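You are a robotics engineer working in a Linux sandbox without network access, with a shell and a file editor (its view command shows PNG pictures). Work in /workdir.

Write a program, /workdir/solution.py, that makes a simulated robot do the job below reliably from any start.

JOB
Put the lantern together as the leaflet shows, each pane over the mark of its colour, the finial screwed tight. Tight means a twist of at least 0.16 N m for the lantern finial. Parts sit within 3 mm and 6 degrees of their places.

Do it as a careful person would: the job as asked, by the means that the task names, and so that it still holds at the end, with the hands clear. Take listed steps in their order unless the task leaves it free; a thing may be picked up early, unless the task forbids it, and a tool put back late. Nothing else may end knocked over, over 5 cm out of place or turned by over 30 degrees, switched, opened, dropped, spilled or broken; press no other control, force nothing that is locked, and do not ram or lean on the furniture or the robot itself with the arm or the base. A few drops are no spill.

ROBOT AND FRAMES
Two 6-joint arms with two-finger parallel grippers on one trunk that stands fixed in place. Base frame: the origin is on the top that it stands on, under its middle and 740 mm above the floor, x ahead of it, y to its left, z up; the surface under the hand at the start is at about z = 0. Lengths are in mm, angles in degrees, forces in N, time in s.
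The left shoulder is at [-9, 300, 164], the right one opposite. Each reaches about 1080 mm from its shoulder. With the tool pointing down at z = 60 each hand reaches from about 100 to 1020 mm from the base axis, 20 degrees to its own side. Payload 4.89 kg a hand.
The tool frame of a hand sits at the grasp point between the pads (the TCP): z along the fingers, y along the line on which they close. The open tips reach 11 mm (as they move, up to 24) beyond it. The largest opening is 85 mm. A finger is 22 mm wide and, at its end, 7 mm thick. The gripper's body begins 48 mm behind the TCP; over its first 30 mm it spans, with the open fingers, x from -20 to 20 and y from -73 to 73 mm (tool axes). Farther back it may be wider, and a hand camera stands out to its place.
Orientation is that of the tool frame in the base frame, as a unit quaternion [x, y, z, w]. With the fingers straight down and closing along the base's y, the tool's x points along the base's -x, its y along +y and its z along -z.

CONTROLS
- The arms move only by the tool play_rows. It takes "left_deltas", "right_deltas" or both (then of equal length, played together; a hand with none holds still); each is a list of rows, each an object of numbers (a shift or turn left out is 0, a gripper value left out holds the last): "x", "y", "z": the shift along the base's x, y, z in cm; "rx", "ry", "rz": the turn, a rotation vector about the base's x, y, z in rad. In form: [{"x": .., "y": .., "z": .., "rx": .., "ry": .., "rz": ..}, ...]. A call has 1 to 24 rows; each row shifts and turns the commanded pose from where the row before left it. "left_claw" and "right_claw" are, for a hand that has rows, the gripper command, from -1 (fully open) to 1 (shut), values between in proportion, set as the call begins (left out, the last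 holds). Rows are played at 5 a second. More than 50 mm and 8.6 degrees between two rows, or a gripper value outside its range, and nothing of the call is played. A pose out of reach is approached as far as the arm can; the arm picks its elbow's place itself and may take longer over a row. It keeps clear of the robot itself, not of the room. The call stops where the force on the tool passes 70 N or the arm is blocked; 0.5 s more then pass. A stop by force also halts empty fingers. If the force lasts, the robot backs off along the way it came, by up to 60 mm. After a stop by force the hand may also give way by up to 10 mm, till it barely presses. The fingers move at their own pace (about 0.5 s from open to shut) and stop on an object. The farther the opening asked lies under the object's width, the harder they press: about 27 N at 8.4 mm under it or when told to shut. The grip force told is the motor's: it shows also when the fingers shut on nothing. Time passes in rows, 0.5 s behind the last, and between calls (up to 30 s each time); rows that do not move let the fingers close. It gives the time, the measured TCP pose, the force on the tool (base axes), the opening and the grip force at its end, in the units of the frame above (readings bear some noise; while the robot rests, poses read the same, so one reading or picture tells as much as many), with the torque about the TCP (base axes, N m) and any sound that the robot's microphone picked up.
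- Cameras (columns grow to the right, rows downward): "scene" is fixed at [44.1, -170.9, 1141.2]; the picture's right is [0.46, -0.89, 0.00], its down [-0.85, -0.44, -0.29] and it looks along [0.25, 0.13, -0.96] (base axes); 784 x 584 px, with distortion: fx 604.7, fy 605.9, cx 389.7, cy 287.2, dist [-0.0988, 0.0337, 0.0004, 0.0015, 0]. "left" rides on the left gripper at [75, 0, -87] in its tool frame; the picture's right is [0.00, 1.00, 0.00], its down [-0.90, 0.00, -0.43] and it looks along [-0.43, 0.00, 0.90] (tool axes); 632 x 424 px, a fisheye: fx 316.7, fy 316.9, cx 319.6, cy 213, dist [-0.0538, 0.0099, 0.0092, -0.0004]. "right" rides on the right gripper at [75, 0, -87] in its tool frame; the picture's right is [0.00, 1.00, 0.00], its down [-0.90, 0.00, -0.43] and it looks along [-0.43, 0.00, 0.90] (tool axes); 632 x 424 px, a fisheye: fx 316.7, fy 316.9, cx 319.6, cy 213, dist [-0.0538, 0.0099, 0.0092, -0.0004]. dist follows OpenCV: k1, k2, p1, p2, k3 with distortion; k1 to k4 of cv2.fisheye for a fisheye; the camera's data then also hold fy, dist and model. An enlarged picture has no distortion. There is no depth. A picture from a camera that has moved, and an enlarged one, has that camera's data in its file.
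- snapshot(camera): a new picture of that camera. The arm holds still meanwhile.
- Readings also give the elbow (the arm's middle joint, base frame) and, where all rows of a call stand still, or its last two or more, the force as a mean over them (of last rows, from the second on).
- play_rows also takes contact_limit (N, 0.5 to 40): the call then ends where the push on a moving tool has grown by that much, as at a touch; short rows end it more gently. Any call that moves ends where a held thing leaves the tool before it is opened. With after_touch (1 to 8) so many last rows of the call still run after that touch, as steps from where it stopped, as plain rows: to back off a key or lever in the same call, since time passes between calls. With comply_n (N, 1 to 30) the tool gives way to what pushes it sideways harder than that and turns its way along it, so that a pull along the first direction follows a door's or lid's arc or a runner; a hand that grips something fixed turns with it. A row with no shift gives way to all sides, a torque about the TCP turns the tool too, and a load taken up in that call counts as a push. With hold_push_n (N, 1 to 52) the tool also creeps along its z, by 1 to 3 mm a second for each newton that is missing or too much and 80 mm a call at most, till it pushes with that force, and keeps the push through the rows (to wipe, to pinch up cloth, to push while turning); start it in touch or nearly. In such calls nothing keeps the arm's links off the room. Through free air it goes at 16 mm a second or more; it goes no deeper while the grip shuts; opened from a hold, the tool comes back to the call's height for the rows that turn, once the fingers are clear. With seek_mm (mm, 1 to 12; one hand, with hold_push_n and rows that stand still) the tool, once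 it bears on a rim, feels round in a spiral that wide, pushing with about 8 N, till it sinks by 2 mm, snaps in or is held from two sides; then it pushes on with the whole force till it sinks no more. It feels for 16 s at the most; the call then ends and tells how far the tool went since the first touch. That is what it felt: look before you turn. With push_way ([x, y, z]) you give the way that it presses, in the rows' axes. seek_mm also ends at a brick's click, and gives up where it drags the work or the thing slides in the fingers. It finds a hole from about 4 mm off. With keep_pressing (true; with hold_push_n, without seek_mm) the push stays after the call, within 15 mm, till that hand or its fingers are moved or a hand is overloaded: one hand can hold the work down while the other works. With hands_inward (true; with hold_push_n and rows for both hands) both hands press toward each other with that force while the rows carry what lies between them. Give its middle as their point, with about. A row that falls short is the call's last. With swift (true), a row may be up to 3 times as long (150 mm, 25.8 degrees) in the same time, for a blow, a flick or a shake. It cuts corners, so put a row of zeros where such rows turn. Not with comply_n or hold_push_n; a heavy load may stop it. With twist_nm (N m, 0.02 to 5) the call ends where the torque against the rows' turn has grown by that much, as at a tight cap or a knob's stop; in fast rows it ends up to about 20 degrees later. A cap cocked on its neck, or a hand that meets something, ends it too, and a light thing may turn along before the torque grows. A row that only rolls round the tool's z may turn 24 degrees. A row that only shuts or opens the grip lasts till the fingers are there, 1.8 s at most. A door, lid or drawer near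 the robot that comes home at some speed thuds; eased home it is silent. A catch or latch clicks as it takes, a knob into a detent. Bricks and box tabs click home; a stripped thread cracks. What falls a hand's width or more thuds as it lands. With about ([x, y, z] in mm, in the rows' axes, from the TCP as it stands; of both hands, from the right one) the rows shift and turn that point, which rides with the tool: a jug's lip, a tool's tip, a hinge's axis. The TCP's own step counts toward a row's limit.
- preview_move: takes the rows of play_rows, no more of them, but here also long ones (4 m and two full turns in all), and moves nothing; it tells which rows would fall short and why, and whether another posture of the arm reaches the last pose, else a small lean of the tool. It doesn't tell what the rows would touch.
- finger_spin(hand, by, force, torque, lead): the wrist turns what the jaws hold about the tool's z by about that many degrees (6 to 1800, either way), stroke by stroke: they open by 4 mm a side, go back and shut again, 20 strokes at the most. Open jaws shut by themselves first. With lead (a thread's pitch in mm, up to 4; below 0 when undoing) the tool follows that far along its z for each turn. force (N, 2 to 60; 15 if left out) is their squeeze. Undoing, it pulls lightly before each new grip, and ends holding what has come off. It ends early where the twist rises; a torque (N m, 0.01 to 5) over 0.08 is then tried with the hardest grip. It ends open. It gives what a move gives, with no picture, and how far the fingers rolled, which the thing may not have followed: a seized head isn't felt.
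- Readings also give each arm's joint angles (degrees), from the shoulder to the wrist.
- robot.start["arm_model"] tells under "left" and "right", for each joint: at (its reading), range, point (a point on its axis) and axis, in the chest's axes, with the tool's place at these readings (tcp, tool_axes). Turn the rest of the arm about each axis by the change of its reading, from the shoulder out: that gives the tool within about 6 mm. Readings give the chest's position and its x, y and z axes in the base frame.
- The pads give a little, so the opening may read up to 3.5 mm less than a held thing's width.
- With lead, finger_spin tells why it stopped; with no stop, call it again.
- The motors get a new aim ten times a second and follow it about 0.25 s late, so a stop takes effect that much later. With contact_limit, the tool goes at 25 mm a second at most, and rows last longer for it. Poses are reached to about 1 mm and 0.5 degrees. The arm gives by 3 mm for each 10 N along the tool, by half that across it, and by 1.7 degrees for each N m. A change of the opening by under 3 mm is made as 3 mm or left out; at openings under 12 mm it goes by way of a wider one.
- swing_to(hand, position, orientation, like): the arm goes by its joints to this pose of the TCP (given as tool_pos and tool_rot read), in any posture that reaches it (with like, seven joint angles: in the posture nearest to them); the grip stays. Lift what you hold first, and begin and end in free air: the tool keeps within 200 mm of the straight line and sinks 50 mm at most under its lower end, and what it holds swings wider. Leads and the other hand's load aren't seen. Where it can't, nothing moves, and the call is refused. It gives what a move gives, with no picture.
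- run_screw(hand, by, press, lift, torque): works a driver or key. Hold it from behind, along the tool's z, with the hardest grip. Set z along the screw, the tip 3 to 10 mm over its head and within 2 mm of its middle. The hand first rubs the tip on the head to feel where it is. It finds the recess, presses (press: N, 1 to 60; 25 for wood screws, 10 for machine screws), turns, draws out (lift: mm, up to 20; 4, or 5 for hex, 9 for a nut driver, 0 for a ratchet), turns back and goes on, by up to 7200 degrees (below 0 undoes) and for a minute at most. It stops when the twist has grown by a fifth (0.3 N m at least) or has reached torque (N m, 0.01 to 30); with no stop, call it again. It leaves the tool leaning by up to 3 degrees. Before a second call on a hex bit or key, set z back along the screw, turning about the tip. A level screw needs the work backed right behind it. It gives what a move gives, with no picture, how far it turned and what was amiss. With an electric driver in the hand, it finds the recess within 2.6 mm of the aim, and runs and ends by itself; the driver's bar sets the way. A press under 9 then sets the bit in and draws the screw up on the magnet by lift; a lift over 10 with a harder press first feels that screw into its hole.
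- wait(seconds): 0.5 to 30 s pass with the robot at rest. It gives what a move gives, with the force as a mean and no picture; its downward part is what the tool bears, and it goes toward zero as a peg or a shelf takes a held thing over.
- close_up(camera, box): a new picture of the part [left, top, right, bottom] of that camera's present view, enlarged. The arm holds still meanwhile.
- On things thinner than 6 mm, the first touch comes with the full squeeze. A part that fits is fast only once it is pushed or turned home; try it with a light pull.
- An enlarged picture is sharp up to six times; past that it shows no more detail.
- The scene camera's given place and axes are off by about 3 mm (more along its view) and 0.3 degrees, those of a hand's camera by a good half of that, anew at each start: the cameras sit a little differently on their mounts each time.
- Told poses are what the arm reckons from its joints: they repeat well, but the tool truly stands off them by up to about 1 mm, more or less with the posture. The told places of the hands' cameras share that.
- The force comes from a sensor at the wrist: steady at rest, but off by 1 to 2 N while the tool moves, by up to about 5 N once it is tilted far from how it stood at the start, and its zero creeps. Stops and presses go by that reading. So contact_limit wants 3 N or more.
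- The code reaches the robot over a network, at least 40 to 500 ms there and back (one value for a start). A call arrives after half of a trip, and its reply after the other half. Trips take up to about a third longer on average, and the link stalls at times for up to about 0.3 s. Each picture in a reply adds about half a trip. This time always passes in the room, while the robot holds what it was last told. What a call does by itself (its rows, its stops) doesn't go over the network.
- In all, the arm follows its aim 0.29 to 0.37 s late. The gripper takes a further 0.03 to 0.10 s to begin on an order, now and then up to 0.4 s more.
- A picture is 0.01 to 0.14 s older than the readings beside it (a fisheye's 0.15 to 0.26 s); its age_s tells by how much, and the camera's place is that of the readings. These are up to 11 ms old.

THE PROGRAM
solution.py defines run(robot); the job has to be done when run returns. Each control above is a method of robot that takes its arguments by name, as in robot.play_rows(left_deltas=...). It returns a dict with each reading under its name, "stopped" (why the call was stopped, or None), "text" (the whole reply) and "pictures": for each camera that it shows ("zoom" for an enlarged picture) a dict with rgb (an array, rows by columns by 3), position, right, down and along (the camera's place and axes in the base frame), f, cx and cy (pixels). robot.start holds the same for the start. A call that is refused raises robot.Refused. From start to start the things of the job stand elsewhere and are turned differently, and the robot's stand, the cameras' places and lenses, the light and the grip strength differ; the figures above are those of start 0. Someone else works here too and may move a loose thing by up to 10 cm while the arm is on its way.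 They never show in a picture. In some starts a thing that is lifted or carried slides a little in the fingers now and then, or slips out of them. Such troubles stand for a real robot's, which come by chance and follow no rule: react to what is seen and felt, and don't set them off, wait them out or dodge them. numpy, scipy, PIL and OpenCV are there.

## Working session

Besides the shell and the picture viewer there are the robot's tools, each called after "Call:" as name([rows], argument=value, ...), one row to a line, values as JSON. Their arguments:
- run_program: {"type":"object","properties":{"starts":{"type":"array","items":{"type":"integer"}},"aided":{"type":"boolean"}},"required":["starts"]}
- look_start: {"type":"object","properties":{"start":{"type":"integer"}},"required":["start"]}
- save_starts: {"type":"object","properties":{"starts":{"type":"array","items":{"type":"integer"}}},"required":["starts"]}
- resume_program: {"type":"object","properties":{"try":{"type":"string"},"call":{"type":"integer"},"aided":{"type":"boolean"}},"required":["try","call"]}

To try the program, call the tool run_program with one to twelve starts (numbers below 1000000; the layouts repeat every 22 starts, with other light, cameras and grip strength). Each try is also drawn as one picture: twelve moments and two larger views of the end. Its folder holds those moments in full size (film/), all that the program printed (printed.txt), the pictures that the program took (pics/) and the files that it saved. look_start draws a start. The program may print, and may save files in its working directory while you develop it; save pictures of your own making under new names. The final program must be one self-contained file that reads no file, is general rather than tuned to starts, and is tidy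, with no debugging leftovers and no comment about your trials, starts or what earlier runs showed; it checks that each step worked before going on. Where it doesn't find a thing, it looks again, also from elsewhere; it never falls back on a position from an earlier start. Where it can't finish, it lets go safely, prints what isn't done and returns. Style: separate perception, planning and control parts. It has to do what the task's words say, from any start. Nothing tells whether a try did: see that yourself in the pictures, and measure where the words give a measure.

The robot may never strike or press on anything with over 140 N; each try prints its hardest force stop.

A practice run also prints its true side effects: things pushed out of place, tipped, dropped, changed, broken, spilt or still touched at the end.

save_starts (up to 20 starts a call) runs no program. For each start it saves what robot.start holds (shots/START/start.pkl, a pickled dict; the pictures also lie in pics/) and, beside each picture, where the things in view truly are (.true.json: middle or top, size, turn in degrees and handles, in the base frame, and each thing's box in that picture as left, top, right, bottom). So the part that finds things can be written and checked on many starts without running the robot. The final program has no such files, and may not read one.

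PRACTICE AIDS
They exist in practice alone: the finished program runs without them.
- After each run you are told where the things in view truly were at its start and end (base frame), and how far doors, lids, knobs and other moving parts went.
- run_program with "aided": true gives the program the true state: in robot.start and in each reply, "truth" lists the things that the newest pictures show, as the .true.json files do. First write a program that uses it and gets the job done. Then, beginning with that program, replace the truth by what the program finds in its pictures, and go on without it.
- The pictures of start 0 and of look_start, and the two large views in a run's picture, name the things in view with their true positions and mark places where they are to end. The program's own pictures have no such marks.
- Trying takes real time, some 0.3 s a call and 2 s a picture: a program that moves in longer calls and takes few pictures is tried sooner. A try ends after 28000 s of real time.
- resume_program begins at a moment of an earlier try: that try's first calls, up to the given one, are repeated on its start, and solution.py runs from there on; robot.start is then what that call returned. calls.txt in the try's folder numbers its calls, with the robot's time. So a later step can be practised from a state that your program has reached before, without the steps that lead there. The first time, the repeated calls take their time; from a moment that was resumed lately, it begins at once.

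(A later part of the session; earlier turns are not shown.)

```bash
cd /workdir; cat src/a_geometry.py src/b_parts.py src/c_vision.py
```

```text
"""Assemble the glazed lantern: cup, candle, eight panes, roof, dome and finial.

Lengths are in mm, angles in degrees; a pose is a 4 x 4 matrix in the base frame.
"""
import collections
import contextlib
import functools
import itertools
import operator
from dataclasses import dataclass, field, replace

import cv2
import numpy as np
from scipy import ndimage
from scipy.spatial import Delaunay
from scipy.spatial.transform import Rotation


# ============================================================================ geometry

UP = np.array([0.0, 0.0, 1.0])


def unit(v):
    v = np.asarray(v, float)
    return v / np.maximum(np.linalg.norm(v, axis=-1, keepdims=True), 1e-9)


def shift(x=0.0, y=0.0, z=0.0):
    pose = np.eye(4)
    pose[:3, 3] = x, y, z
    return pose


def turn(axis, degrees):
    pose = np.eye(4)
    pose[:3, :3] = Rotation.from_euler(axis, degrees, degrees=True).as_matrix()
    return pose


def twist(step):
    """The pose, or poses, of a shift and a rotation vector in degrees: six numbers each."""
    step = np.asarray(step, float)
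    pose = np.zeros(step.shape[:-1] + (4, 4))
    pose[..., :3, :3] = Rotation.from_rotvec(step[..., 3:], degrees=True).as_matrix()
    pose[..., :3, 3] = step[..., :3]
    pose[..., 3, 3] = 1.0
    return pose


def untwist(pose):
    return np.r_[pose[:3, 3], Rotation.from_matrix(pose[:3, :3]).as_rotvec(degrees=True)]


def inverse(pose):
    return np.linalg.inv(pose)


def carry(pose, points):
    """Points given in the frame of a pose (or of each of several), in the outer frame."""
    return np.asarray(points, float) @ np.swapaxes(pose[..., :3, :3], -1, -2) + pose[..., None, :3, 3]


def heading(pose, column=0):
    return np.degrees(np.arctan2(pose[1, column], pose[0, column]))


def lean(pose):
    """The angle between a pose's z axis and the vertical."""
    return np.degrees(np.arccos(np.clip(pose[..., 2, 2], -1.0, 1.0)))


def angle_between(a, b):
    return np.degrees(np.arccos(np.clip(((a[..., :3, :3] * b[..., :3, :3]).sum((-1, -2)) - 1) / 2, -1.0, 1.0)))


def wrap(degrees, period=360.0):
    return (degrees + period / 2) % period - period / 2


def distance(a, b):
    return np.linalg.norm(a[..., :3, 3] - b[..., :3, 3], axis=-1)


def spread(x, y, z):
    return np.stack(np.meshgrid(x, y, z, indexing="ij"), -1).reshape(-1, 3).astype(float)


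def blend(start, goal, step=45.0, angle=8.0):
    """Poses along the straight way from start (left out) to goal."""
    move = goal[:3, 3] - start[:3, 3]
    spin = Rotation.from_matrix(goal[:3, :3] @ start[:3, :3].T).as_rotvec(degrees=True)
    count = int(max(1, np.ceil(np.linalg.norm(move) / step), np.ceil(np.linalg.norm(spin) / angle)))
    share = np.arange(1, count + 1)[:, None] / count
    poses = twist(np.hstack([start[:3, 3] + share * move, share * spin]))
    poses[:, :3, :3] = poses[:, :3, :3] @ start[:3, :3]
    return poses


class Solids:
    """A set of boxes and upright cylinders, for distances and lines of sight."""

    def __init__(self, poses=(), halves=(), rounds=()):
        self.poses = np.reshape(poses, (-1, 4, 4))
        self.halves = np.reshape(halves, (-1, 3)).astype(float)
        self.rounds = np.array(rounds, bool)

    @classmethod
    def box(cls, pose, x, y, z):
        """The box that spans the ranges x, y and z in the frame of the pose."""
        spans = np.array([x, y, z], float)
        return cls(pose @ shift(*spans.mean(1)), np.ptp(spans, axis=1) / 2, [False])

    @classmethod
    def cylinder(cls, pose, radius, z):
        return cls(pose @ shift(z=np.mean(z)), (radius, radius, np.ptp(z) / 2), [True])

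    def __add__(self, other):
        return Solids(np.concatenate([self.poses, other.poses]), np.concatenate([self.halves, other.halves]),
                      np.concatenate([self.rounds, other.rounds]))

    def at(self, pose):
        return Solids(pose @ self.poses, self.halves, self.rounds)

    def rims(self):
        """Points round the bottom and the top of each solid."""
        around = np.radians(np.arange(0, 360, 22.5))
        rings = np.array([(np.cos(a), np.sin(a), z) for a in around for z in (-1, 1)])
        shapes = np.where(self.rounds[:, None, None], rings, np.clip(1.5 * rings, -1, 1))
        return carry(self.poses, shapes * self.halves[:, None]).reshape(-1, 3)

    def _local(self, points):
        return (points.reshape(1, -1, 3) - self.poses[:, None, :3, 3]) @ self.poses[:, :3, :3]

    def _gaps(self, points):
        local = self._local(points)
        gaps = np.abs(local) - self.halves[:, None]
        gaps[self.rounds, :, 0] = np.hypot(local[self.rounds, :, 0], local[self.rounds, :, 1]) - self.halves[self.rounds, :1]
        gaps[self.rounds, :, 1] = -np.inf
        return np.sqrt((np.maximum(gaps, 0.0) ** 2).sum(-1)) + np.minimum(gaps.max(-1), 0.0)

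    def distance(self, points):
        """The distance of each point from the nearest solid, below zero inside one."""
        return self._gaps(points).min(0, initial=np.inf).reshape(points.shape[:-1])

    def top(self, point, radius):
        """The height of the highest solid within a radius of the vertical through a point."""
        tops = self.poses[:, 2, 3] + (np.abs(self.poses[:, 2, :3]) * self.halves).sum(1)
        line = np.c_[np.tile(point[:2], (30, 1)), np.linspace(0, 290, 30)]
        return float(tops[self._gaps(line).min(1) < radius].max(initial=0.0))

    def hide(self, points, eye):
        """Which of the points have a solid between them and the eye."""
        start = self._local(eye)
        way = self._local(points) - start + 1e-9
        ends = (np.array([-1.0, 1.0])[:, None, None, None] * self.halves[:, None] - start) / way
        enter, leave = ends.min(0).max(-1), np.minimum(ends.max(0).min(-1), 1.0)
        flat = (way[..., :2] ** 2).sum(-1)
        nearest = -(start[..., :2] * way[..., :2]).sum(-1) / flat
        chord = nearest ** 2 - ((start[..., :2] ** 2).sum(-1) - self.halves[:, :1] ** 2) / flat
        chord = np.where(self.rounds[:, None], np.sign(chord) * np.sqrt(np.abs(chord)), np.inf)
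        return (np.maximum(np.maximum(enter, nearest - chord), 0.0) < np.minimum(leave, nearest + chord)).any(0)


@dataclass
class Edges:
    """Short pieces of a surface's edges: middles, vectors, the normals on both sides, and which are sharp."""
    points: np.ndarray
    vectors: np.ndarray
    normals: np.ndarray
    sharp: np.ndarray

    @classmethod
    def cut(cls, starts, ends, normals, sharp, spacing):
        counts = np.ceil(np.linalg.norm(ends - starts, axis=1) / spacing).astype(int)
        edge = np.repeat(np.arange(len(counts)), counts)
        vectors = (ends - starts)[edge] / counts[edge, None]
        piece = np.arange(len(edge)) - (np.cumsum(counts) - counts)[edge] + 0.5
        return cls(starts[edge] + piece[:, None] * vectors, vectors, normals[edge], sharp[edge])

    @classmethod
    def skin(cls, rings, spacing=1.5):
        """The edges of the surface through rings of corners, each anticlockwise, from the bottom up."""
        onward = np.roll(rings, -1, axis=1)
        cap = np.broadcast_to(UP, rings[:1].shape)
        faces = np.concatenate([-cap, unit(np.cross(onward[1:] - rings[:-1], rings[1:] - onward[:-1])), cap])
        normals = np.concatenate([np.stack([faces[:-1], faces[1:]], -2),
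                                  np.stack([np.roll(faces, 1, axis=1), faces], -2)[1:-1]])
        sharp = (normals[..., 0, :] * normals[..., 1, :]).sum(-1) < 0.85
        sharp[[0, len(rings) - 1]] = True
        return cls.cut(np.concatenate([rings, rings[:-1]]).reshape(-1, 3), np.concatenate([onward, rings[1:]]).reshape(-1, 3),
                       normals.reshape(-1, 2, 3), sharp.ravel(), spacing)

    @classmethod
    def lathe(cls, profile, facets=72):
        """The edges of a turned part, from its (radius, height) profile; with few facets, radii are apothems."""
        bearings = (np.arange(facets) + 0.5) * 2 * np.pi / facets
        around = np.stack([np.cos(bearings), np.sin(bearings), 0 * bearings], -1) / np.cos(np.pi / facets)
        return cls.skin(np.array([r * around + z * UP for r, z in profile]))

    @classmethod
    def block(cls, x, y, z, spacing=1.0):
        return cls.skin(np.array([[(x, -y, h), (x, y, h), (-x, y, h), (-x, -y, h)] for h in (0, z)], float), spacing)

    @classmethod
    def marking(cls, corners, spacing=1.5):
        """The outline of a flat patch, its corners anticlockwise as seen."""
        corners = np.array(corners, float)
        normal = unit(np.cross(corners[1] - corners[0], corners[2] - corners[1]))
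        return cls.cut(corners, np.roll(corners, -1, axis=0), np.tile(normal, (len(corners), 2, 1)),
                       np.ones(len(corners), bool), spacing)

    def __add__(self, other):
        return Edges(*(np.concatenate(pair) for pair in zip(vars(self).values(), vars(other).values())))

    def __mul__(self, weight):
        return Edges(self.points, self.vectors * weight, self.normals, self.sharp)

    def __getitem__(self, chosen):
        return Edges(*(values[chosen] for values in vars(self).values()))

    def at(self, pose):
        return Edges(carry(pose, self.points), self.vectors @ pose[:3, :3].T, self.normals @ pose[:3, :3].T, self.sharp)

    def facing(self, eye):
        """The pieces that show from there: sharp edges at the front, and the outline."""
        front = ((eye - self.points)[:, None] * self.normals).sum(-1) > 0
        return self[np.where(self.sharp, front.any(1), front[:, 0] != front[:, 1])]


def together(shapes):
    return functools.reduce(operator.add, shapes)


def eightfold(shape):
    """A shape and its copies at every 45 degrees about z."""
    return together(shape.at(turn("z", 45 * k)) for k in range(8))


# ============================================================================ the parts

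PANE_COLOURS = ("red", "yellow", "green", "blue")    # the leaflet's order
MARK_COLOURS = ("green", "blue", "red", "yellow") * 2    # anticlockwise from the frame's x axis
HERE = shift()


@dataclass(eq=False)
class Kind:
    """A kind of thing, in its own frame: the origin under its middle, z up as it is fitted."""
    name: str
    size: tuple    # width, height
    edges: Edges
    paint: dict    # colour: points that show it
    solids: Solids
    core: Solids = field(default_factory=Solids)    # what hides its own edges
    period: float = 0.0    # the turn about z after which it looks the same; 0 for turned parts
    rests: tuple = ((0, 0),)    # its pitch and its spin where it rests by itself, the usual way first
    tumbles: tuple = tuple((pitch, 0) for pitch in range(0, 181, 18))    # the same after a fall, when it may lean on things
    blur: float = 0.35    # how far off its edges may show
    tint: float = np.inf    # how far below its top it shows its colour from above

    def resting(self, pitch, spin):
        """Its pose on the table with its middle over the origin, spun about its axis and tipped over."""
        tipped = turn("y", pitch) @ turn("z", spin) @ shift(z=-self.size[1] / 2)
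        return shift(z=-carry(tipped, self.edges.points)[:, 2].min() if pitch else self.size[1] / 2) @ tipped

    def stances(self, poses):
        """The poses with their middles over the origin, each turned all round in steps small enough for a search."""
        step = min(10.0, 700 / max(self.size)) if self.period != 360 else 5.0
        return np.array([turn("z", yaw) @ shift(*-self.middle(pose)[:2]) @ pose for pose in poses
                         for yaw in np.arange(0, 360 if 5 < lean(pose) < 175 else self.period or 1, step)])

    def alike(self, pose):
        """The poses in which it rests and looks just as it does in this one."""
        if not self.period and 8 < lean(pose) < 172:
            return (shift(*pose[:3, 3]) @ turn("z", heading(pose, 2)) @ turn("y", lean(pose)))[None]
        ends = [HERE, shift(z=self.size[1]) @ turn("y", 180)] if self in PANES.values() else [HERE]
        return np.array([pose @ end @ turn("z", yaw) for end in ends for yaw in np.arange(0, 360, self.period or 15)])

    def nearest_alike(self, pose, wanted):
        poses = self.alike(pose)
        return poses[angle_between(poses, wanted).argmin()]

    def middle(self, pose):
        return carry(pose, [(0, 0, self.size[1] / 2)])[0]


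def inside(radius, low, high):
    """Points spread through an upright cylinder."""
    around = np.radians(np.arange(0, 360, 60))
    return np.array([(radius * np.cos(a + z), radius * np.sin(a + z), z) for z in np.linspace(low, high, 4) for a in around])


def disc(along, across):
    around = np.radians(np.arange(0, 360, 15))
    return Edges.marking(np.stack([along * np.cos(around), across * np.sin(around), 0 * around], -1))


def rectangle(x, y, spacing=1.5):
    return Edges.marking([(x[0], y[0], 0), (x[1], y[0], 0), (x[1], y[1], 0), (x[0], y[1], 0)], spacing)


def stack(*tiers):
    """Upright cylinders, each given by its radius and its top."""
    return together(Solids.cylinder(HERE, radius, (0, top)) for radius, top in tiers)


def frame_kind():
    posts = eightfold(together(Solids.box(HERE, (57, 67), lips, (24, 116)) for lips in ((16, 27), (-27, -16))))
    spots = spread((41, 51), (-9, 0, 9), [24])
    paint = {colour: np.vstack([carry(turn("z", 45 * k + half), spots) for half in (0, 180)])
             for k, colour in enumerate(MARK_COLOURS[:4])}
    marks = eightfold(rectangle((37, 55), (-15, 15)).at(shift(z=24)))
    return Kind("frame", (160, 116), marks, paint, posts + stack((84, 23), (22.8, 33)), posts, 180)


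def roof_kind():
    dots = eightfold(disc(1.95, 2.5).at(shift(52.7, 0, 27.7) @ turn("y", 35.4)))
    edges = Edges.lathe([(72.8, 13.2), (20.7, 50.2)], 8) + dots * 2 + Edges.lathe([(20, 52), (20, 75)])
    paint = np.vstack([inside(30, 15, 40), inside(58, 12, 16)])
    return Kind("roof", (150, 121), edges, {"brass": paint},
                stack((79, 25), (61, 38), (41, 50), (20, 75), (4, 121)), stack((19, 74)), 45,
                tumbles=((0, 0), *itertools.product((12, 24), (0, 15, 30))))


def leaflet_kind():
    sheet, across = shift(0, -96.3, 0) @ turn("x", 60.5), (-217, 217)
    paint = carry(sheet, spread(np.linspace(-200, 200, 11), np.linspace(10, 295, 8), [0]))
    solids = (Solids.box(sheet, across, (0, 308), (-4, 6)) + Solids.box(HERE, across, (50, 102), (0, 270))
              + Solids.box(HERE, across, (-25, 50), (0, 125)))
    return Kind("leaflet", (420, 265), rectangle((-210.7, 210.7), (0, 305), 8).at(sheet), {"paper": paint}, solids, period=360)


def rack_kind():
    bars = together(rectangle((-34, 34), bar) for bar in ((-92, -75), (-69, -27), (-21, 21), (27, 69), (75, 92)))
    paint = spread((-28, 0, 28), (-84, -58, -38, -10, 10, 38, 58, 84), [28])
    return Kind("rack", (184, 28), bars.at(shift(z=28)), {"wood": paint},
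                Solids.box(HERE, (-34, 34), (-92, 92), (0, 28)), period=180)


def pane_kind(colour):
    edges = Edges.block(20, 2, 91)
    across = np.abs(edges.vectors[:, 1]) > 0
    return Kind(f"{colour} pane", (40, 91), edges[~across] + edges[across] * 5,
< truncated lines 345-504 >
... 0.05) * band(value, 0.2, 0.66, 0.08) * (1 - self.colour("glint"))
        if name == "marks":
            return np.minimum(3 * sum(self.colour(mark) for mark in ("red", "green", "blue")), 1) + self.colour("brass")
        low, high, least = self.HUES[name]
        return band(wrap(hue - (low + high) / 2), (low - high) / 2, (high - low) / 2, 6) * band(saturation, least, 2, 0.12)

    def grain(self, coarseness):
        """The directions of the edges, as doubled angles, in a picture that many times smaller."""
        small = cv2.resize(self.lab, None, fx=1 / coarseness, fy=1 / coarseness, interpolation=cv2.INTER_AREA)
        (across, down), noise = self._slopes(cv2.GaussianBlur(small, (0, 0), 0.7))
        power = (across ** 2 + down ** 2).sum(-1) + max(2 * noise, 1.5) ** 2
        return np.stack([(across ** 2 - down ** 2).sum(-1), 2 * (across * down).sum(-1)], -1) / power[..., None]

    def at(self, picture, pixels, coarseness=1.0):
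        """A picture's values at the nearest pixels; zero outside it."""
        index = np.clip((pixels + 0.5) / coarseness, 0, np.array(picture.shape[1::-1]) - 1).astype(int)
        values = picture[index[..., 1], index[..., 0]]
        values[~self.shows(pixels)] = 0
        return values

    def open_to(self, points, solids):
        """Which points are in the picture with nothing in front of them."""
        way = points - self.eye
        centres = self.balls[:, :3] - self.eye
        lengths = (way ** 2).sum(-1, keepdims=True)
        along = way @ centres.T
        share = np.clip(along / lengths, 0, 1)
        behind_ball = (centres ** 2).sum(-1) - 2 * share * along + share ** 2 * lengths < self.balls[:, 3] ** 2
        return self.shows(self.project(points)) & ~behind_ball.any(1) & ~solids.hide(points - 1.5 * unit(way), self.eye)

    def edge_offsets(self, pixels, normals, reach):
        """How far along each normal the nearest clear edge lies, in pixels; NaN where there is none."""
        steps = np.linspace(-reach, reach, int(2 * reach) | 1)
        places = (pixels[:, None] + steps[:, None] * normals[:, None]).astype(np.float32)
        across, down = (cv2.remap(slope, places, None, cv2.INTER_LINEAR) for slope in self.slopes)
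        x, y = normals.T[:, :, None, None]
        strength = np.linalg.norm(across * x + down * y, axis=-1)
        middle, before, after = strength[:, 1:-1], strength[:, :-2], strength[:, 2:]
        peaks = (middle > before) & (middle >= after) & (middle > self.noise)
        peaks &= middle > 1.5 * np.linalg.norm(down * x - across * y, axis=-1)[:, 1:-1]
        merit = peaks * middle / (middle + 4 * self.noise) * np.exp(-(steps[1:-1] / reach) ** 2)
        best = np.arange(len(pixels)), merit.argmax(1)
        between = (after - before)[best] / np.maximum(2 * (2 * middle - before - after)[best], 1e-6)
        return np.where(peaks[best], steps[1:-1][best[1]] + between * (steps[1] - steps[0]), np.nan)


# ============================================================================ perception: fitting the parts' shapes

class Trace:
    """The edges of a kind that show in a view at a pose, as points evenly spread over the picture."""

    def __init__(self, view, kind, pose, screen, count):
        edges = kind.edges.at(pose).facing(view.eye)
        ways = view.project(edges.points + edges.vectors / 2) - view.project(edges.points - edges.vectors / 2)
        lengths = np.linalg.norm(ways, axis=1)
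        chosen = np.searchsorted(lengths.cumsum(), (np.arange(count) + 0.5) / count * lengths.sum())
        chosen = chosen[chosen < len(lengths)]
        chosen = chosen[view.open_to(edges.points[chosen], screen + kind.core.at(pose))]
        self.view, self.share = view, len(chosen) / count
        self.length = self.share * lengths.sum() / view.scale(pose[:3, 3])
        self.points = carry(inverse(pose), edges.points[chosen])
        self.pixels = view.project(edges.points[chosen])
        self.normals = unit(ways[chosen]) @ np.array([[0.0, 1.0], [-1.0, 0.0]])

    def snap(self, reach):
        """Moves the points onto the picture's edges within reach (pixels), and drops those that find none."""
        offsets = self.view.edge_offsets(self.pixels, self.normals, reach) if len(self.points) else np.zeros(0)
        found = np.isfinite(offsets)
        self.weights = self._weights()[found]
        self.pixels = (self.pixels + offsets[:, None] * self.normals)[found]
        self.points, self.normals = self.points[found], self.normals[found]
        return self

    def _weights(self):
        """Shares of the points that give the same weight to each of eight sectors round their middle."""
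        if len(self.pixels) < 8:
            return np.zeros(len(self.pixels))
        across, along = np.linalg.svd(self.pixels - self.pixels.mean(0), full_matrices=False)[0].T
        sectors = np.round(np.arctan2(across, along) / np.pi * 4).astype(int) % 8
        weights = 1 / (np.bincount(sectors) + 3)[sectors]
        return weights / weights.sum()

    def misses(self, pose):
        return ((self.view.project(carry(pose, self.points)) - self.pixels) * self.normals).sum(-1)


def settle(misses, start, spreads, tolerance):
    """The numbers, each within about its spread of zero, that make most of the misses small."""
    free = np.flatnonzero(spreads)
    numbers = np.array(start, float)
    for _ in range(4):
        now = misses(numbers)
        slopes = np.stack([(misses(numbers + 0.01 * np.eye(len(numbers))[k]) - now) / 0.01 for k in free], -1)
        weights = 0.15 / (1 + (now / tolerance) ** 2) ** 2 / tolerance ** 2
        prior = np.asarray(spreads, float)[free] ** -2
        numbers[free] -= np.linalg.solve(slopes.T * weights @ slopes + np.diag(prior),
                                         slopes.T @ (weights * now) + prior * numbers[free])
    return numbers


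@dataclass
class Fit:
    view: View
    kind: Kind
    pose: np.ndarray
    support: float    # the share of the edges in sight that the picture bears out
    paint: float    # how well the colours agree
    share: float    # the share of the edges that is in sight
    merit: float

    @property
    def good(self):
        return self.support > 0.5 and self.paint > 0.4 and self.share > 0.25


def painted(view, kind, poses, screen):
    """How well the colours agree, for poses that lie close together."""
    agreement = []
    for colour, points in kind.paint.items():
        placed = carry(poses, points)
        middle = placed[len(poses) // 2]
        showing = view.open_to(middle, screen) & (middle[:, 2] > middle[:, 2].max() - kind.tint)
        agreement.append(view.at(view.colour(colour), view.project(placed[:, showing])))
    agreement = np.hstack(agreement)
    return agreement.sum(1) / max(agreement.shape[1], 3)


def refine(views, kind, pose, axes, spreads, screen, reach=3.0):
    """Fits a pose that is right to about reach (mm); it may shift along and turn about the axes by the spreads."""
    def moved(numbers):
        return axes @ twist(numbers) @ local

    def misses(numbers):
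        pose = moved(numbers)
        return np.concatenate([trace.misses(pose) for trace in traces])

    local, numbers = inverse(axes) @ pose, np.zeros(6)
    scale = views[0].scale(pose[:3, 3])
    close = max(1.2, kind.blur * scale)
    for pixels in np.geomspace(max(reach * scale, 3 * close), 2.5 * close, 4):
        traces = [Trace(view, kind, moved(numbers), screen, 320).snap(pixels) for view in views]
        numbers = settle(misses, numbers, spreads, pixels / 2.5)
    pose = moved(numbers)
    screen = screen + kind.core.at(pose) if kind is FRAME else screen
    marks = [(trace.weights[np.abs(trace.misses(pose)) < close].sum(), painted(trace.view, kind, pose[None], screen)[0],
              trace.share, trace.length) for trace in traces]
    support, paint, share, length = np.average(marks, axis=0, weights=[trace.share + 1e-6 for trace in traces])
    return Fit(views[0], kind, pose, support, paint, share, (support - 0.4) * length * (0.2 + paint))


def leads(view, kind, stances, radius, screen):
    """Each stance, shifted by up to the radius to where it matches the view best; the most promising first."""
    step = max(radius / 12, 1.0)
    grid = np.arange(-12, 13) * step
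    shifts = twist(np.pad(spread(grid, grid, [0]), ((0, 0), (0, 3))))
    coarseness = max(1.0, step * view.scale(stances[0][:3, 3]) / 1.3)
    grain = view.grain(coarseness)
    best = []
    for stance in stances:
        trace = Trace(view, kind, stance, screen, 90)
        across, down = trace.normals.T
        poses = shifts @ stance
        found = view.at(grain, view.project(carry(poses, trace.points)), coarseness)
        edges = (found[..., 0] * (across ** 2 - down ** 2) + found[..., 1] * 2 * across * down).sum(1) / max(len(down), 40)
        scores = (edges + 0.1) * (painted(view, kind, poses, screen) + 0.2)
        best.append((scores.max(), poses[scores.argmax()]))
    return [pose for _, pose in sorted(best, key=lambda lead: -lead[0])]


def search(view, kind, stances, radius, screen):
    """The best fit of a kind that rests in one of the stances, shifted by up to the radius."""
    spreads = (8, 8, 0.7 if view.calibrated else 4, 0, 0, 8)
    fits = [refine([view], kind, pose, shift(*kind.middle(pose)), spreads, screen, max(radius / 8, 1.5) + 1)
            for pose in leads(view, kind, stances, radius, screen)[:4]]
    return max(fits, key=lambda fit: fit.merit)


def search_fallen(views, kind, point, radius, screen):
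    """The best fit of a part that the first view shows near a point, resting in any way on the table or on a rack."""
    def best(used, poses):
        fits = [refine(used, kind, pose, shift(*kind.middle(pose)), (8, 8, 2, 8, 8, 8), screen, 4) for pose in poses]
        return sorted(fits, key=lambda fit: -fit.merit)[:12]

    sight = (point - views[0].eye) / (point - views[0].eye)[2]
    guesses = []
    for floor, tumble in itertools.product({0.0, min(screen.top(point, radius), RACK.size[1])}, kind.tumbles):
        resting = shift(z=floor) @ kind.resting(*tumble)
        x, y, _ = point + (kind.middle(resting) - point)[2] * sight
        poses = np.array(leads(views[0], kind, shift(x, y) @ kind.stances([resting]), radius, screen))
        guesses += [pose for k, pose in enumerate(poses) if (angle_between(poses[:k], pose) > 25).all()][:4]
    fits = best(views[:1], guesses)
    for _ in range(2):
        fits = best(views, [fit.pose for fit in fits])
    return fits[0]


def read_slot(view, slot, screen):
    """The pane that best fits a slot of a rack, in which it may lean and stand off the middle."""
    any_pane, pivot, spreads = PANES["red"], slot @ shift(z=SLOT_DEPTH / 2), (5, 0.7, 0.5, 4, 0.5, 1)
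    fits = [refine([view], any_pane, pivot @ turn("x", tilt) @ shift(along, 0, -SLOT_DEPTH / 2), pivot, spreads, screen)
            for along in (0, -8, 8) for tilt in (0, -3.5, 3.5, -7, 7)]
    fit = max(fits, key=lambda fit: fit.support)
    paints = {kind: painted(view, kind, fit.pose[None], screen)[0] for kind in PANES.values()}
    kind = max(paints, key=paints.get)
    return replace(fit, kind=kind, paint=paints[kind])


def calibration(fits, screen):
    """How a camera sits off its told place, from fits of one thing seen from several sides; and that thing's pose."""
    def arrange(numbers):
        for fit, pose in zip(fits, told):
            fit.view.pose = pose @ twist(numbers[:6])
        return first @ twist([*numbers[6:9], 0, 0, numbers[9]])

    def misses(numbers):
        pose = arrange(numbers)
        return np.concatenate([trace.misses(pose) / trace.view.scale(pose[:3, 3]) for trace in traces])

    told, first, numbers = [fit.view.pose for fit in fits], fits[0].pose.copy(), np.zeros(10)
    first[:3, 3] = np.mean([fit.pose[:3, 3] for fit in fits], axis=0)
    if fits[0].kind is FRAME:
        first[2, 3] = 0.0
    for reach in (4, 2.5, 1.5, 0.8, 0.6):
        pose = arrange(numbers)
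        traces = [Trace(fit.view, fit.kind, pose, screen, 400).snap(max(3, reach * fit.view.scale(pose[:3, 3]))) for fit in fits]
        numbers = settle(misses, numbers, (2, 2, 2, 0.2, 0.2, 0.2, 5, 5, 0.5, 2), reach / 3)
    return twist(numbers[:6]), arrange(numbers)


# The colour and the size of the patch by which a kind is noticed, how far off its middle that may lie,
# and the support that tells it from anything else.
Patch = collections.namedtuple("Patch", "colour size radius support")
PATCHES = {FRAME: Patch("marks", 110, 36, 0.65), ROOF: Patch("brass", 110, 30, 0.55), RACK: Patch("wood", 80, 72, 0.55),
           LEAFLET: Patch("paper", 300, 150, 0.65), CUP: Patch("glint", 28, 20, 0.6), CANDLE: Patch("pale", 22, 36, 0.68),
           DOME: Patch("copper", 36, 20, 0.42), FINIAL: Patch("brass", 20, 18, 0.48),
           **{pane: Patch(colour, 30, 36, 0.6) for colour, pane in PANES.items()}}
CELL = 4.0
CELLS = np.stack(np.meshgrid(np.arange(-150, 780, CELL), np.arange(-850, 850, CELL), 0.0), -1)[:, :, 0]


def table_cells(view):
    """Which cells lie within the outline of the table, as far as a wide view shows it."""
    bare = ndimage.binary_opening(view.at(view.colour("table"), view.project(CELLS)) > 0.5, iterations=8)
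    within = np.zeros(bare.shape, np.uint8)
    if bare.any():
        cv2.fillConvexPoly(within, cv2.convexHull(cv2.findNonZero(bare.astype(np.uint8))), 1)
    return ndimage.binary_erosion(within, iterations=8)


def hints(view, kind, screen, fallen):
    """Where a wide view has a patch of the kind's colour and size on the bare table: (clearness, point) pairs."""
    colour, size, *_ = PATCHES[kind]
    cells = CELLS + (RACK.size[1] + 6 if fallen else np.vstack(list(kind.paint.values()))[:, 2].mean()) * UP
    pixels, width = view.project(cells), size / CELL
    clearness = ndimage.gaussian_filter(view.at(view.colour(colour), pixels), width / 3, mode="constant")
    if kind is not LEAFLET:
        clutter = 1 - view.at(view.colour("table"), pixels)
        around = 2 * ndimage.gaussian_filter(clutter, 1.2 * width) - ndimage.gaussian_filter(clutter, 0.85 * width)
        clearness *= 1.1 - np.clip(around, 0, 1)
    peaks = (clearness == ndimage.maximum_filter(clearness, int(width))) & (clearness > 0.08)
    peaks &= fallen or kind is LEAFLET or table_cells(view)
    seen = view.open_to(cells[peaks], screen) & (screen.distance(cells[peaks]) > 4)
    return list(zip(clearness[peaks][seen], cells[peaks][seen]))


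def table_grey(picture):
    """The colour that the table has in a wide picture."""
    camera = Camera(picture)
    pixels = camera.project(spread(np.arange(100, 500, 10), np.arange(-450, 450, 10), [0]))
    columns, rows = pixels[camera.shows(pixels)].astype(int).T
    colours = picture["rgb"][rows, columns].astype(float)
    saturation = np.ptp(colours, axis=1) / (colours.max(1) + 1)
    return np.median(colours[saturation <= np.percentile(saturation, 60)], axis=0)
```

```bash
cd /workdir; sed -n 105,179p src/b_parts.py; sed -n 1,90p src/c_vision.py
```

```text
    edges = Edges.block(20, 2, 91)
    across = np.abs(edges.vectors[:, 1]) > 0
    return Kind(f"{colour} pane", (40, 91), edges[~across] + edges[across] * 5,
                {colour: spread((-19.5, -15, -5, 5, 15, 19.5), [0], (0, 0.5, 11, 28, 45, 63, 80, 90.5, 91))},
                Solids.box(HERE, (-20, 20), (-2, 2), (0, 91)), period=180, rests=((0, 0), (90, 0), (90, 90)),
                tumbles=((0, 0), *itertools.product((45, 70, 90), (0, 45, 70, 90, 110, 135))), tint=13)


def dome_kind():
    radii = (12.5, 18.3, 22.2, 24.6, 25.6, 25.7, 24.8, 22.8, 20.0, 16.9, 13.6, 10.0)
    skin = Edges.lathe(zip(radii, np.linspace(0, 34, len(radii))))
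    holes = disc(4.55, 4.55).at(shift(z=34)) + disc(5.8, 5.8).at(turn("y", 180))
    return Kind("dome", (50, 34), skin[~skin.sharp] + holes * 3, {"copper": inside(13, 8, 22)},
                stack((25.5, 24), (17, 34)), rests=((0, 0), (70, 0), (180, 0)), blur=0.7)


FRAME, ROOF, LEAFLET, RACK, DOME = frame_kind(), roof_kind(), leaflet_kind(), rack_kind(), dome_kind()
PANES = {colour: pane_kind(colour) for colour in PANE_COLOURS}
CUP = Kind("cup", (36, 30), Edges.lathe([(17, 0), (18, 1), (18, 30), (14.8, 30)]), {"grey": inside(10, 8, 28)},
           stack((18, 30)), rests=((0, 0), (90, 0), (180, 0)))
CANDLE = Kind("candle", (26, 71), Edges.lathe([(12, 0), (13, 1), (13, 68), (3, 71), (0.7, 71), (0.7, 75)]),
              {"wax": inside(7, 20, 66)}, stack((13, 70)), Solids.cylinder(HERE, 12, (1, 67)), rests=((0, 0), (90, 0)))
FINIAL = Kind("finial", (26, 39.5), Edges.lathe([(12.4, 0), (13, 1.2), (13, 16), (6, 21.5), (8, 28.5), (0.3, 39.5)]),
              {"brass": np.vstack([inside(6, 4, 13), inside(2, 20, 30)])}, stack((13, 18), (8, 39.5)),
              Solids.cylinder(HERE, 12, (1, 16)) + Solids.cylinder(HERE, 5, (16, 31)), rests=((90, 0), (0, 0), (116, 0)))
RACK_SLOTS = np.array([shift(0, y, 12) for y in (-72, -24, 24, 72)])
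STEPS = [CUP, CANDLE, *(PANES[colour] for colour in PANE_COLOURS for _ in range(2)), ROOF, DOME, FINIAL]


@dataclass
class Handling:
    """How a part is held, and where it belongs."""
    pinch: float    # the height at which the pads take it
    width: float    # its width there
    base: Kind    # what it is fitted to
    seat: float    # its height on that
    guide: float    # how far above that it enters its guide
    tilt: float    # how far the hand may lean when fitting it
    slant: float = 50.0    # how far it may lean elsewhere


HANDLING = {CUP: Handling(23, 36, FRAME, 24, 10, 15), CANDLE: Handling(54, 26, FRAME, 29.5, 24.5, 30),
            ROOF: Handling(66, 40, FRAME, 107, 9, 30), DOME: Handling(14, 49, ROOF, 75, 46, 30, 60),
            FINIAL: Handling(12, 26, ROOF, 108.7, 4.8, 0), FRAME: Handling(27, 0, None, 0, 0, 0),
            **dict.fromkeys(PANES.values(), Handling(81, 4, FRAME, 24, 92, 15))}
GROOVE_APOTHEM, SLOT_DEPTH = 62.0, 16.0
THREAD_PITCH, THREAD_LENGTH = 1.25, 7.5


def by_edges(kind, grip):
    """Whether a grip, the tool's pose in the part's frame, has a pane by its long edges."""
    return kind in PANES.values() and abs(grip[0, 1]) > 0.7


def span(kind, grip):
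    """How wide a part is between the pads."""
    return kind.size[0] if by_edges(kind, grip) else HANDLING[kind].width


@dataclass(eq=False)
class Thing:
    kind: Kind
    pose: np.ndarray
    carrier: "Thing" = None    # the frame or the rack that it is in
    votes: collections.Counter = field(default_factory=collections.Counter)    # for a pane, what it has looked like

    @property
    def fitted(self):
        return self.carrier is not None and self.carrier.kind is FRAME

    def solids(self):
        return self.kind.solids.at(self.pose)

    def middle(self):
        return self.kind.middle(self.pose)


# ============================================================================ perception: pictures

def band(values, low, high, soft):
    return np.clip(np.minimum(values - low, high - values) / soft + 0.5, 0.0, 1.0)


class Camera:
    """Where a picture was taken from, and its lens."""

    def __init__(self, picture, pose=None):
        if pose is None:
            pose = shift(*picture["position"])
            pose[:3, :3] = Rotation.from_matrix(np.array([picture[k] for k in ("right", "down", "along")]).T).as_matrix()
        self.pose = pose
        self.focal = np.array([picture["f"], picture.get("fy", picture["f"])])
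        self.centre = np.array([picture["cx"], picture["cy"]])
        self.fisheye = picture["dist"] if picture.get("model") == "fisheye" else None
        self.size = np.array(picture["rgb"].shape[1::-1])

    @property
    def eye(self):
        return self.pose[:3, 3]

    def project(self, points):
        local = (points - self.eye) @ self.pose[:3, :3]
        if self.fisheye is None:
            return local[..., :2] / np.maximum(local[..., 2:], 1e-3) * self.focal + self.centre
        off = np.hypot(local[..., :1], local[..., 1:2]) + 1e-9
        angle = np.minimum(np.arctan2(off, local[..., 2:]), 1.5)
        return local[..., :2] / off * angle * np.polyval([*self.fisheye[::-1], 1.0], angle ** 2) * self.focal + self.centre

    def shows(self, pixels):
        framed = ((pixels > 2) & (pixels < self.size - 3)).all(-1)
        return framed if self.fisheye is None else framed & (np.linalg.norm(pixels - self.centre, axis=-1) < 312)

    def scale(self, point):
        """Pixels to the mm at a point."""
        way = point - self.eye
        return self.focal[0] / max(way @ self.pose[:3, 2] if self.fisheye is None else np.linalg.norm(way), 20.0)


class View(Camera):
    """A picture with its colours and edges, and what stands in the way in it."""

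    HUES = {"red": (-25, 19, 0.45), "yellow": (38, 60, 0.56), "green": (65, 180, 0.25), "blue": (-155, -90, 0.2),
            "brass": (31, 52, 0.55), "copper": (10, 28, 0.45), "wood": (22, 44, 0.28)}

    def __init__(self, side, picture, correction, grey, balls):
        super().__init__(picture)
        self.side, self.calibrated = side, correction is not None
        self.pose = self.pose @ correction if self.calibrated else self.pose
        self.balls = balls[np.linalg.norm(balls[:, :3] - self.eye, axis=1) > balls[:, 3] + 5]
        balanced = picture["rgb"].astype(np.float32) * (0.4 / grey).astype(np.float32)
        self.hsv = cv2.cvtColor(cv2.GaussianBlur(balanced, (0, 0), 0.8), cv2.COLOR_RGB2HSV)
        self.lab = cv2.cvtColor(np.clip(balanced, 0, 1), cv2.COLOR_RGB2Lab) * np.float32([1.0, 1.5, 1.5])
        self.slopes, self.noise = self._slopes(cv2.GaussianBlur(self.lab, (0, 0), 1.2))
        self.colours = {}

    @staticmethod
    def _slopes(picture):
        slopes = [cv2.Sobel(picture, cv2.CV_32F, dx, 1 - dx, scale=0.125) for dx in (1, 0)]
        return slopes, max(2.5 * np.percentile(np.sqrt((slopes[0] ** 2 + slopes[1] ** 2).sum(-1)), 25), 0.3)

    def colour(self, name):
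        """For each pixel, how well it has that colour, from 0 to 1."""
        if name not in self.colours:
            self.colours[name] = self._colour(name)
        return self.colours[name]

    def _colour(self, name):
        hue, saturation, value = np.moveaxis(self.hsv, -1, 0)
        if name == "paper":
            return band(value, 0.58, 9, 0.1) * band(saturation, -1, 0.095, 0.04)
        if name == "wax":
            return band(value, 0.3, 9, 0.2) * band(saturation, -1, 0.36, 0.1)
        if name == "grey":
            return band(saturation * value, -1, 0.13, 0.08)
        if name in ("lighter", "darker"):
            contrast = self.lab[..., 0] - cv2.medianBlur(self.lab[..., 0].astype(np.uint8), 41)
            return np.clip((contrast if name == "lighter" else -contrast) / 12 - 0.15, 0, 1)
        if name == "pale":
            return self.colour("lighter") * self.colour("wax") * band(value, 0.5, 9, 0.1)
        if name == "glint":
            return (self.colour("lighter") + self.colour("darker")) * self.colour("grey")
        if name == "table":
            return band(saturation, -1, 0.11, 0.05) * band(value, 0.2, 0.66, 0.08) * (1 - self.colour("glint"))
        if name == "marks":
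            return np.minimum(3 * sum(self.colour(mark) for mark in ("red", "green", "blue")), 1) + self.colour("brass")
```

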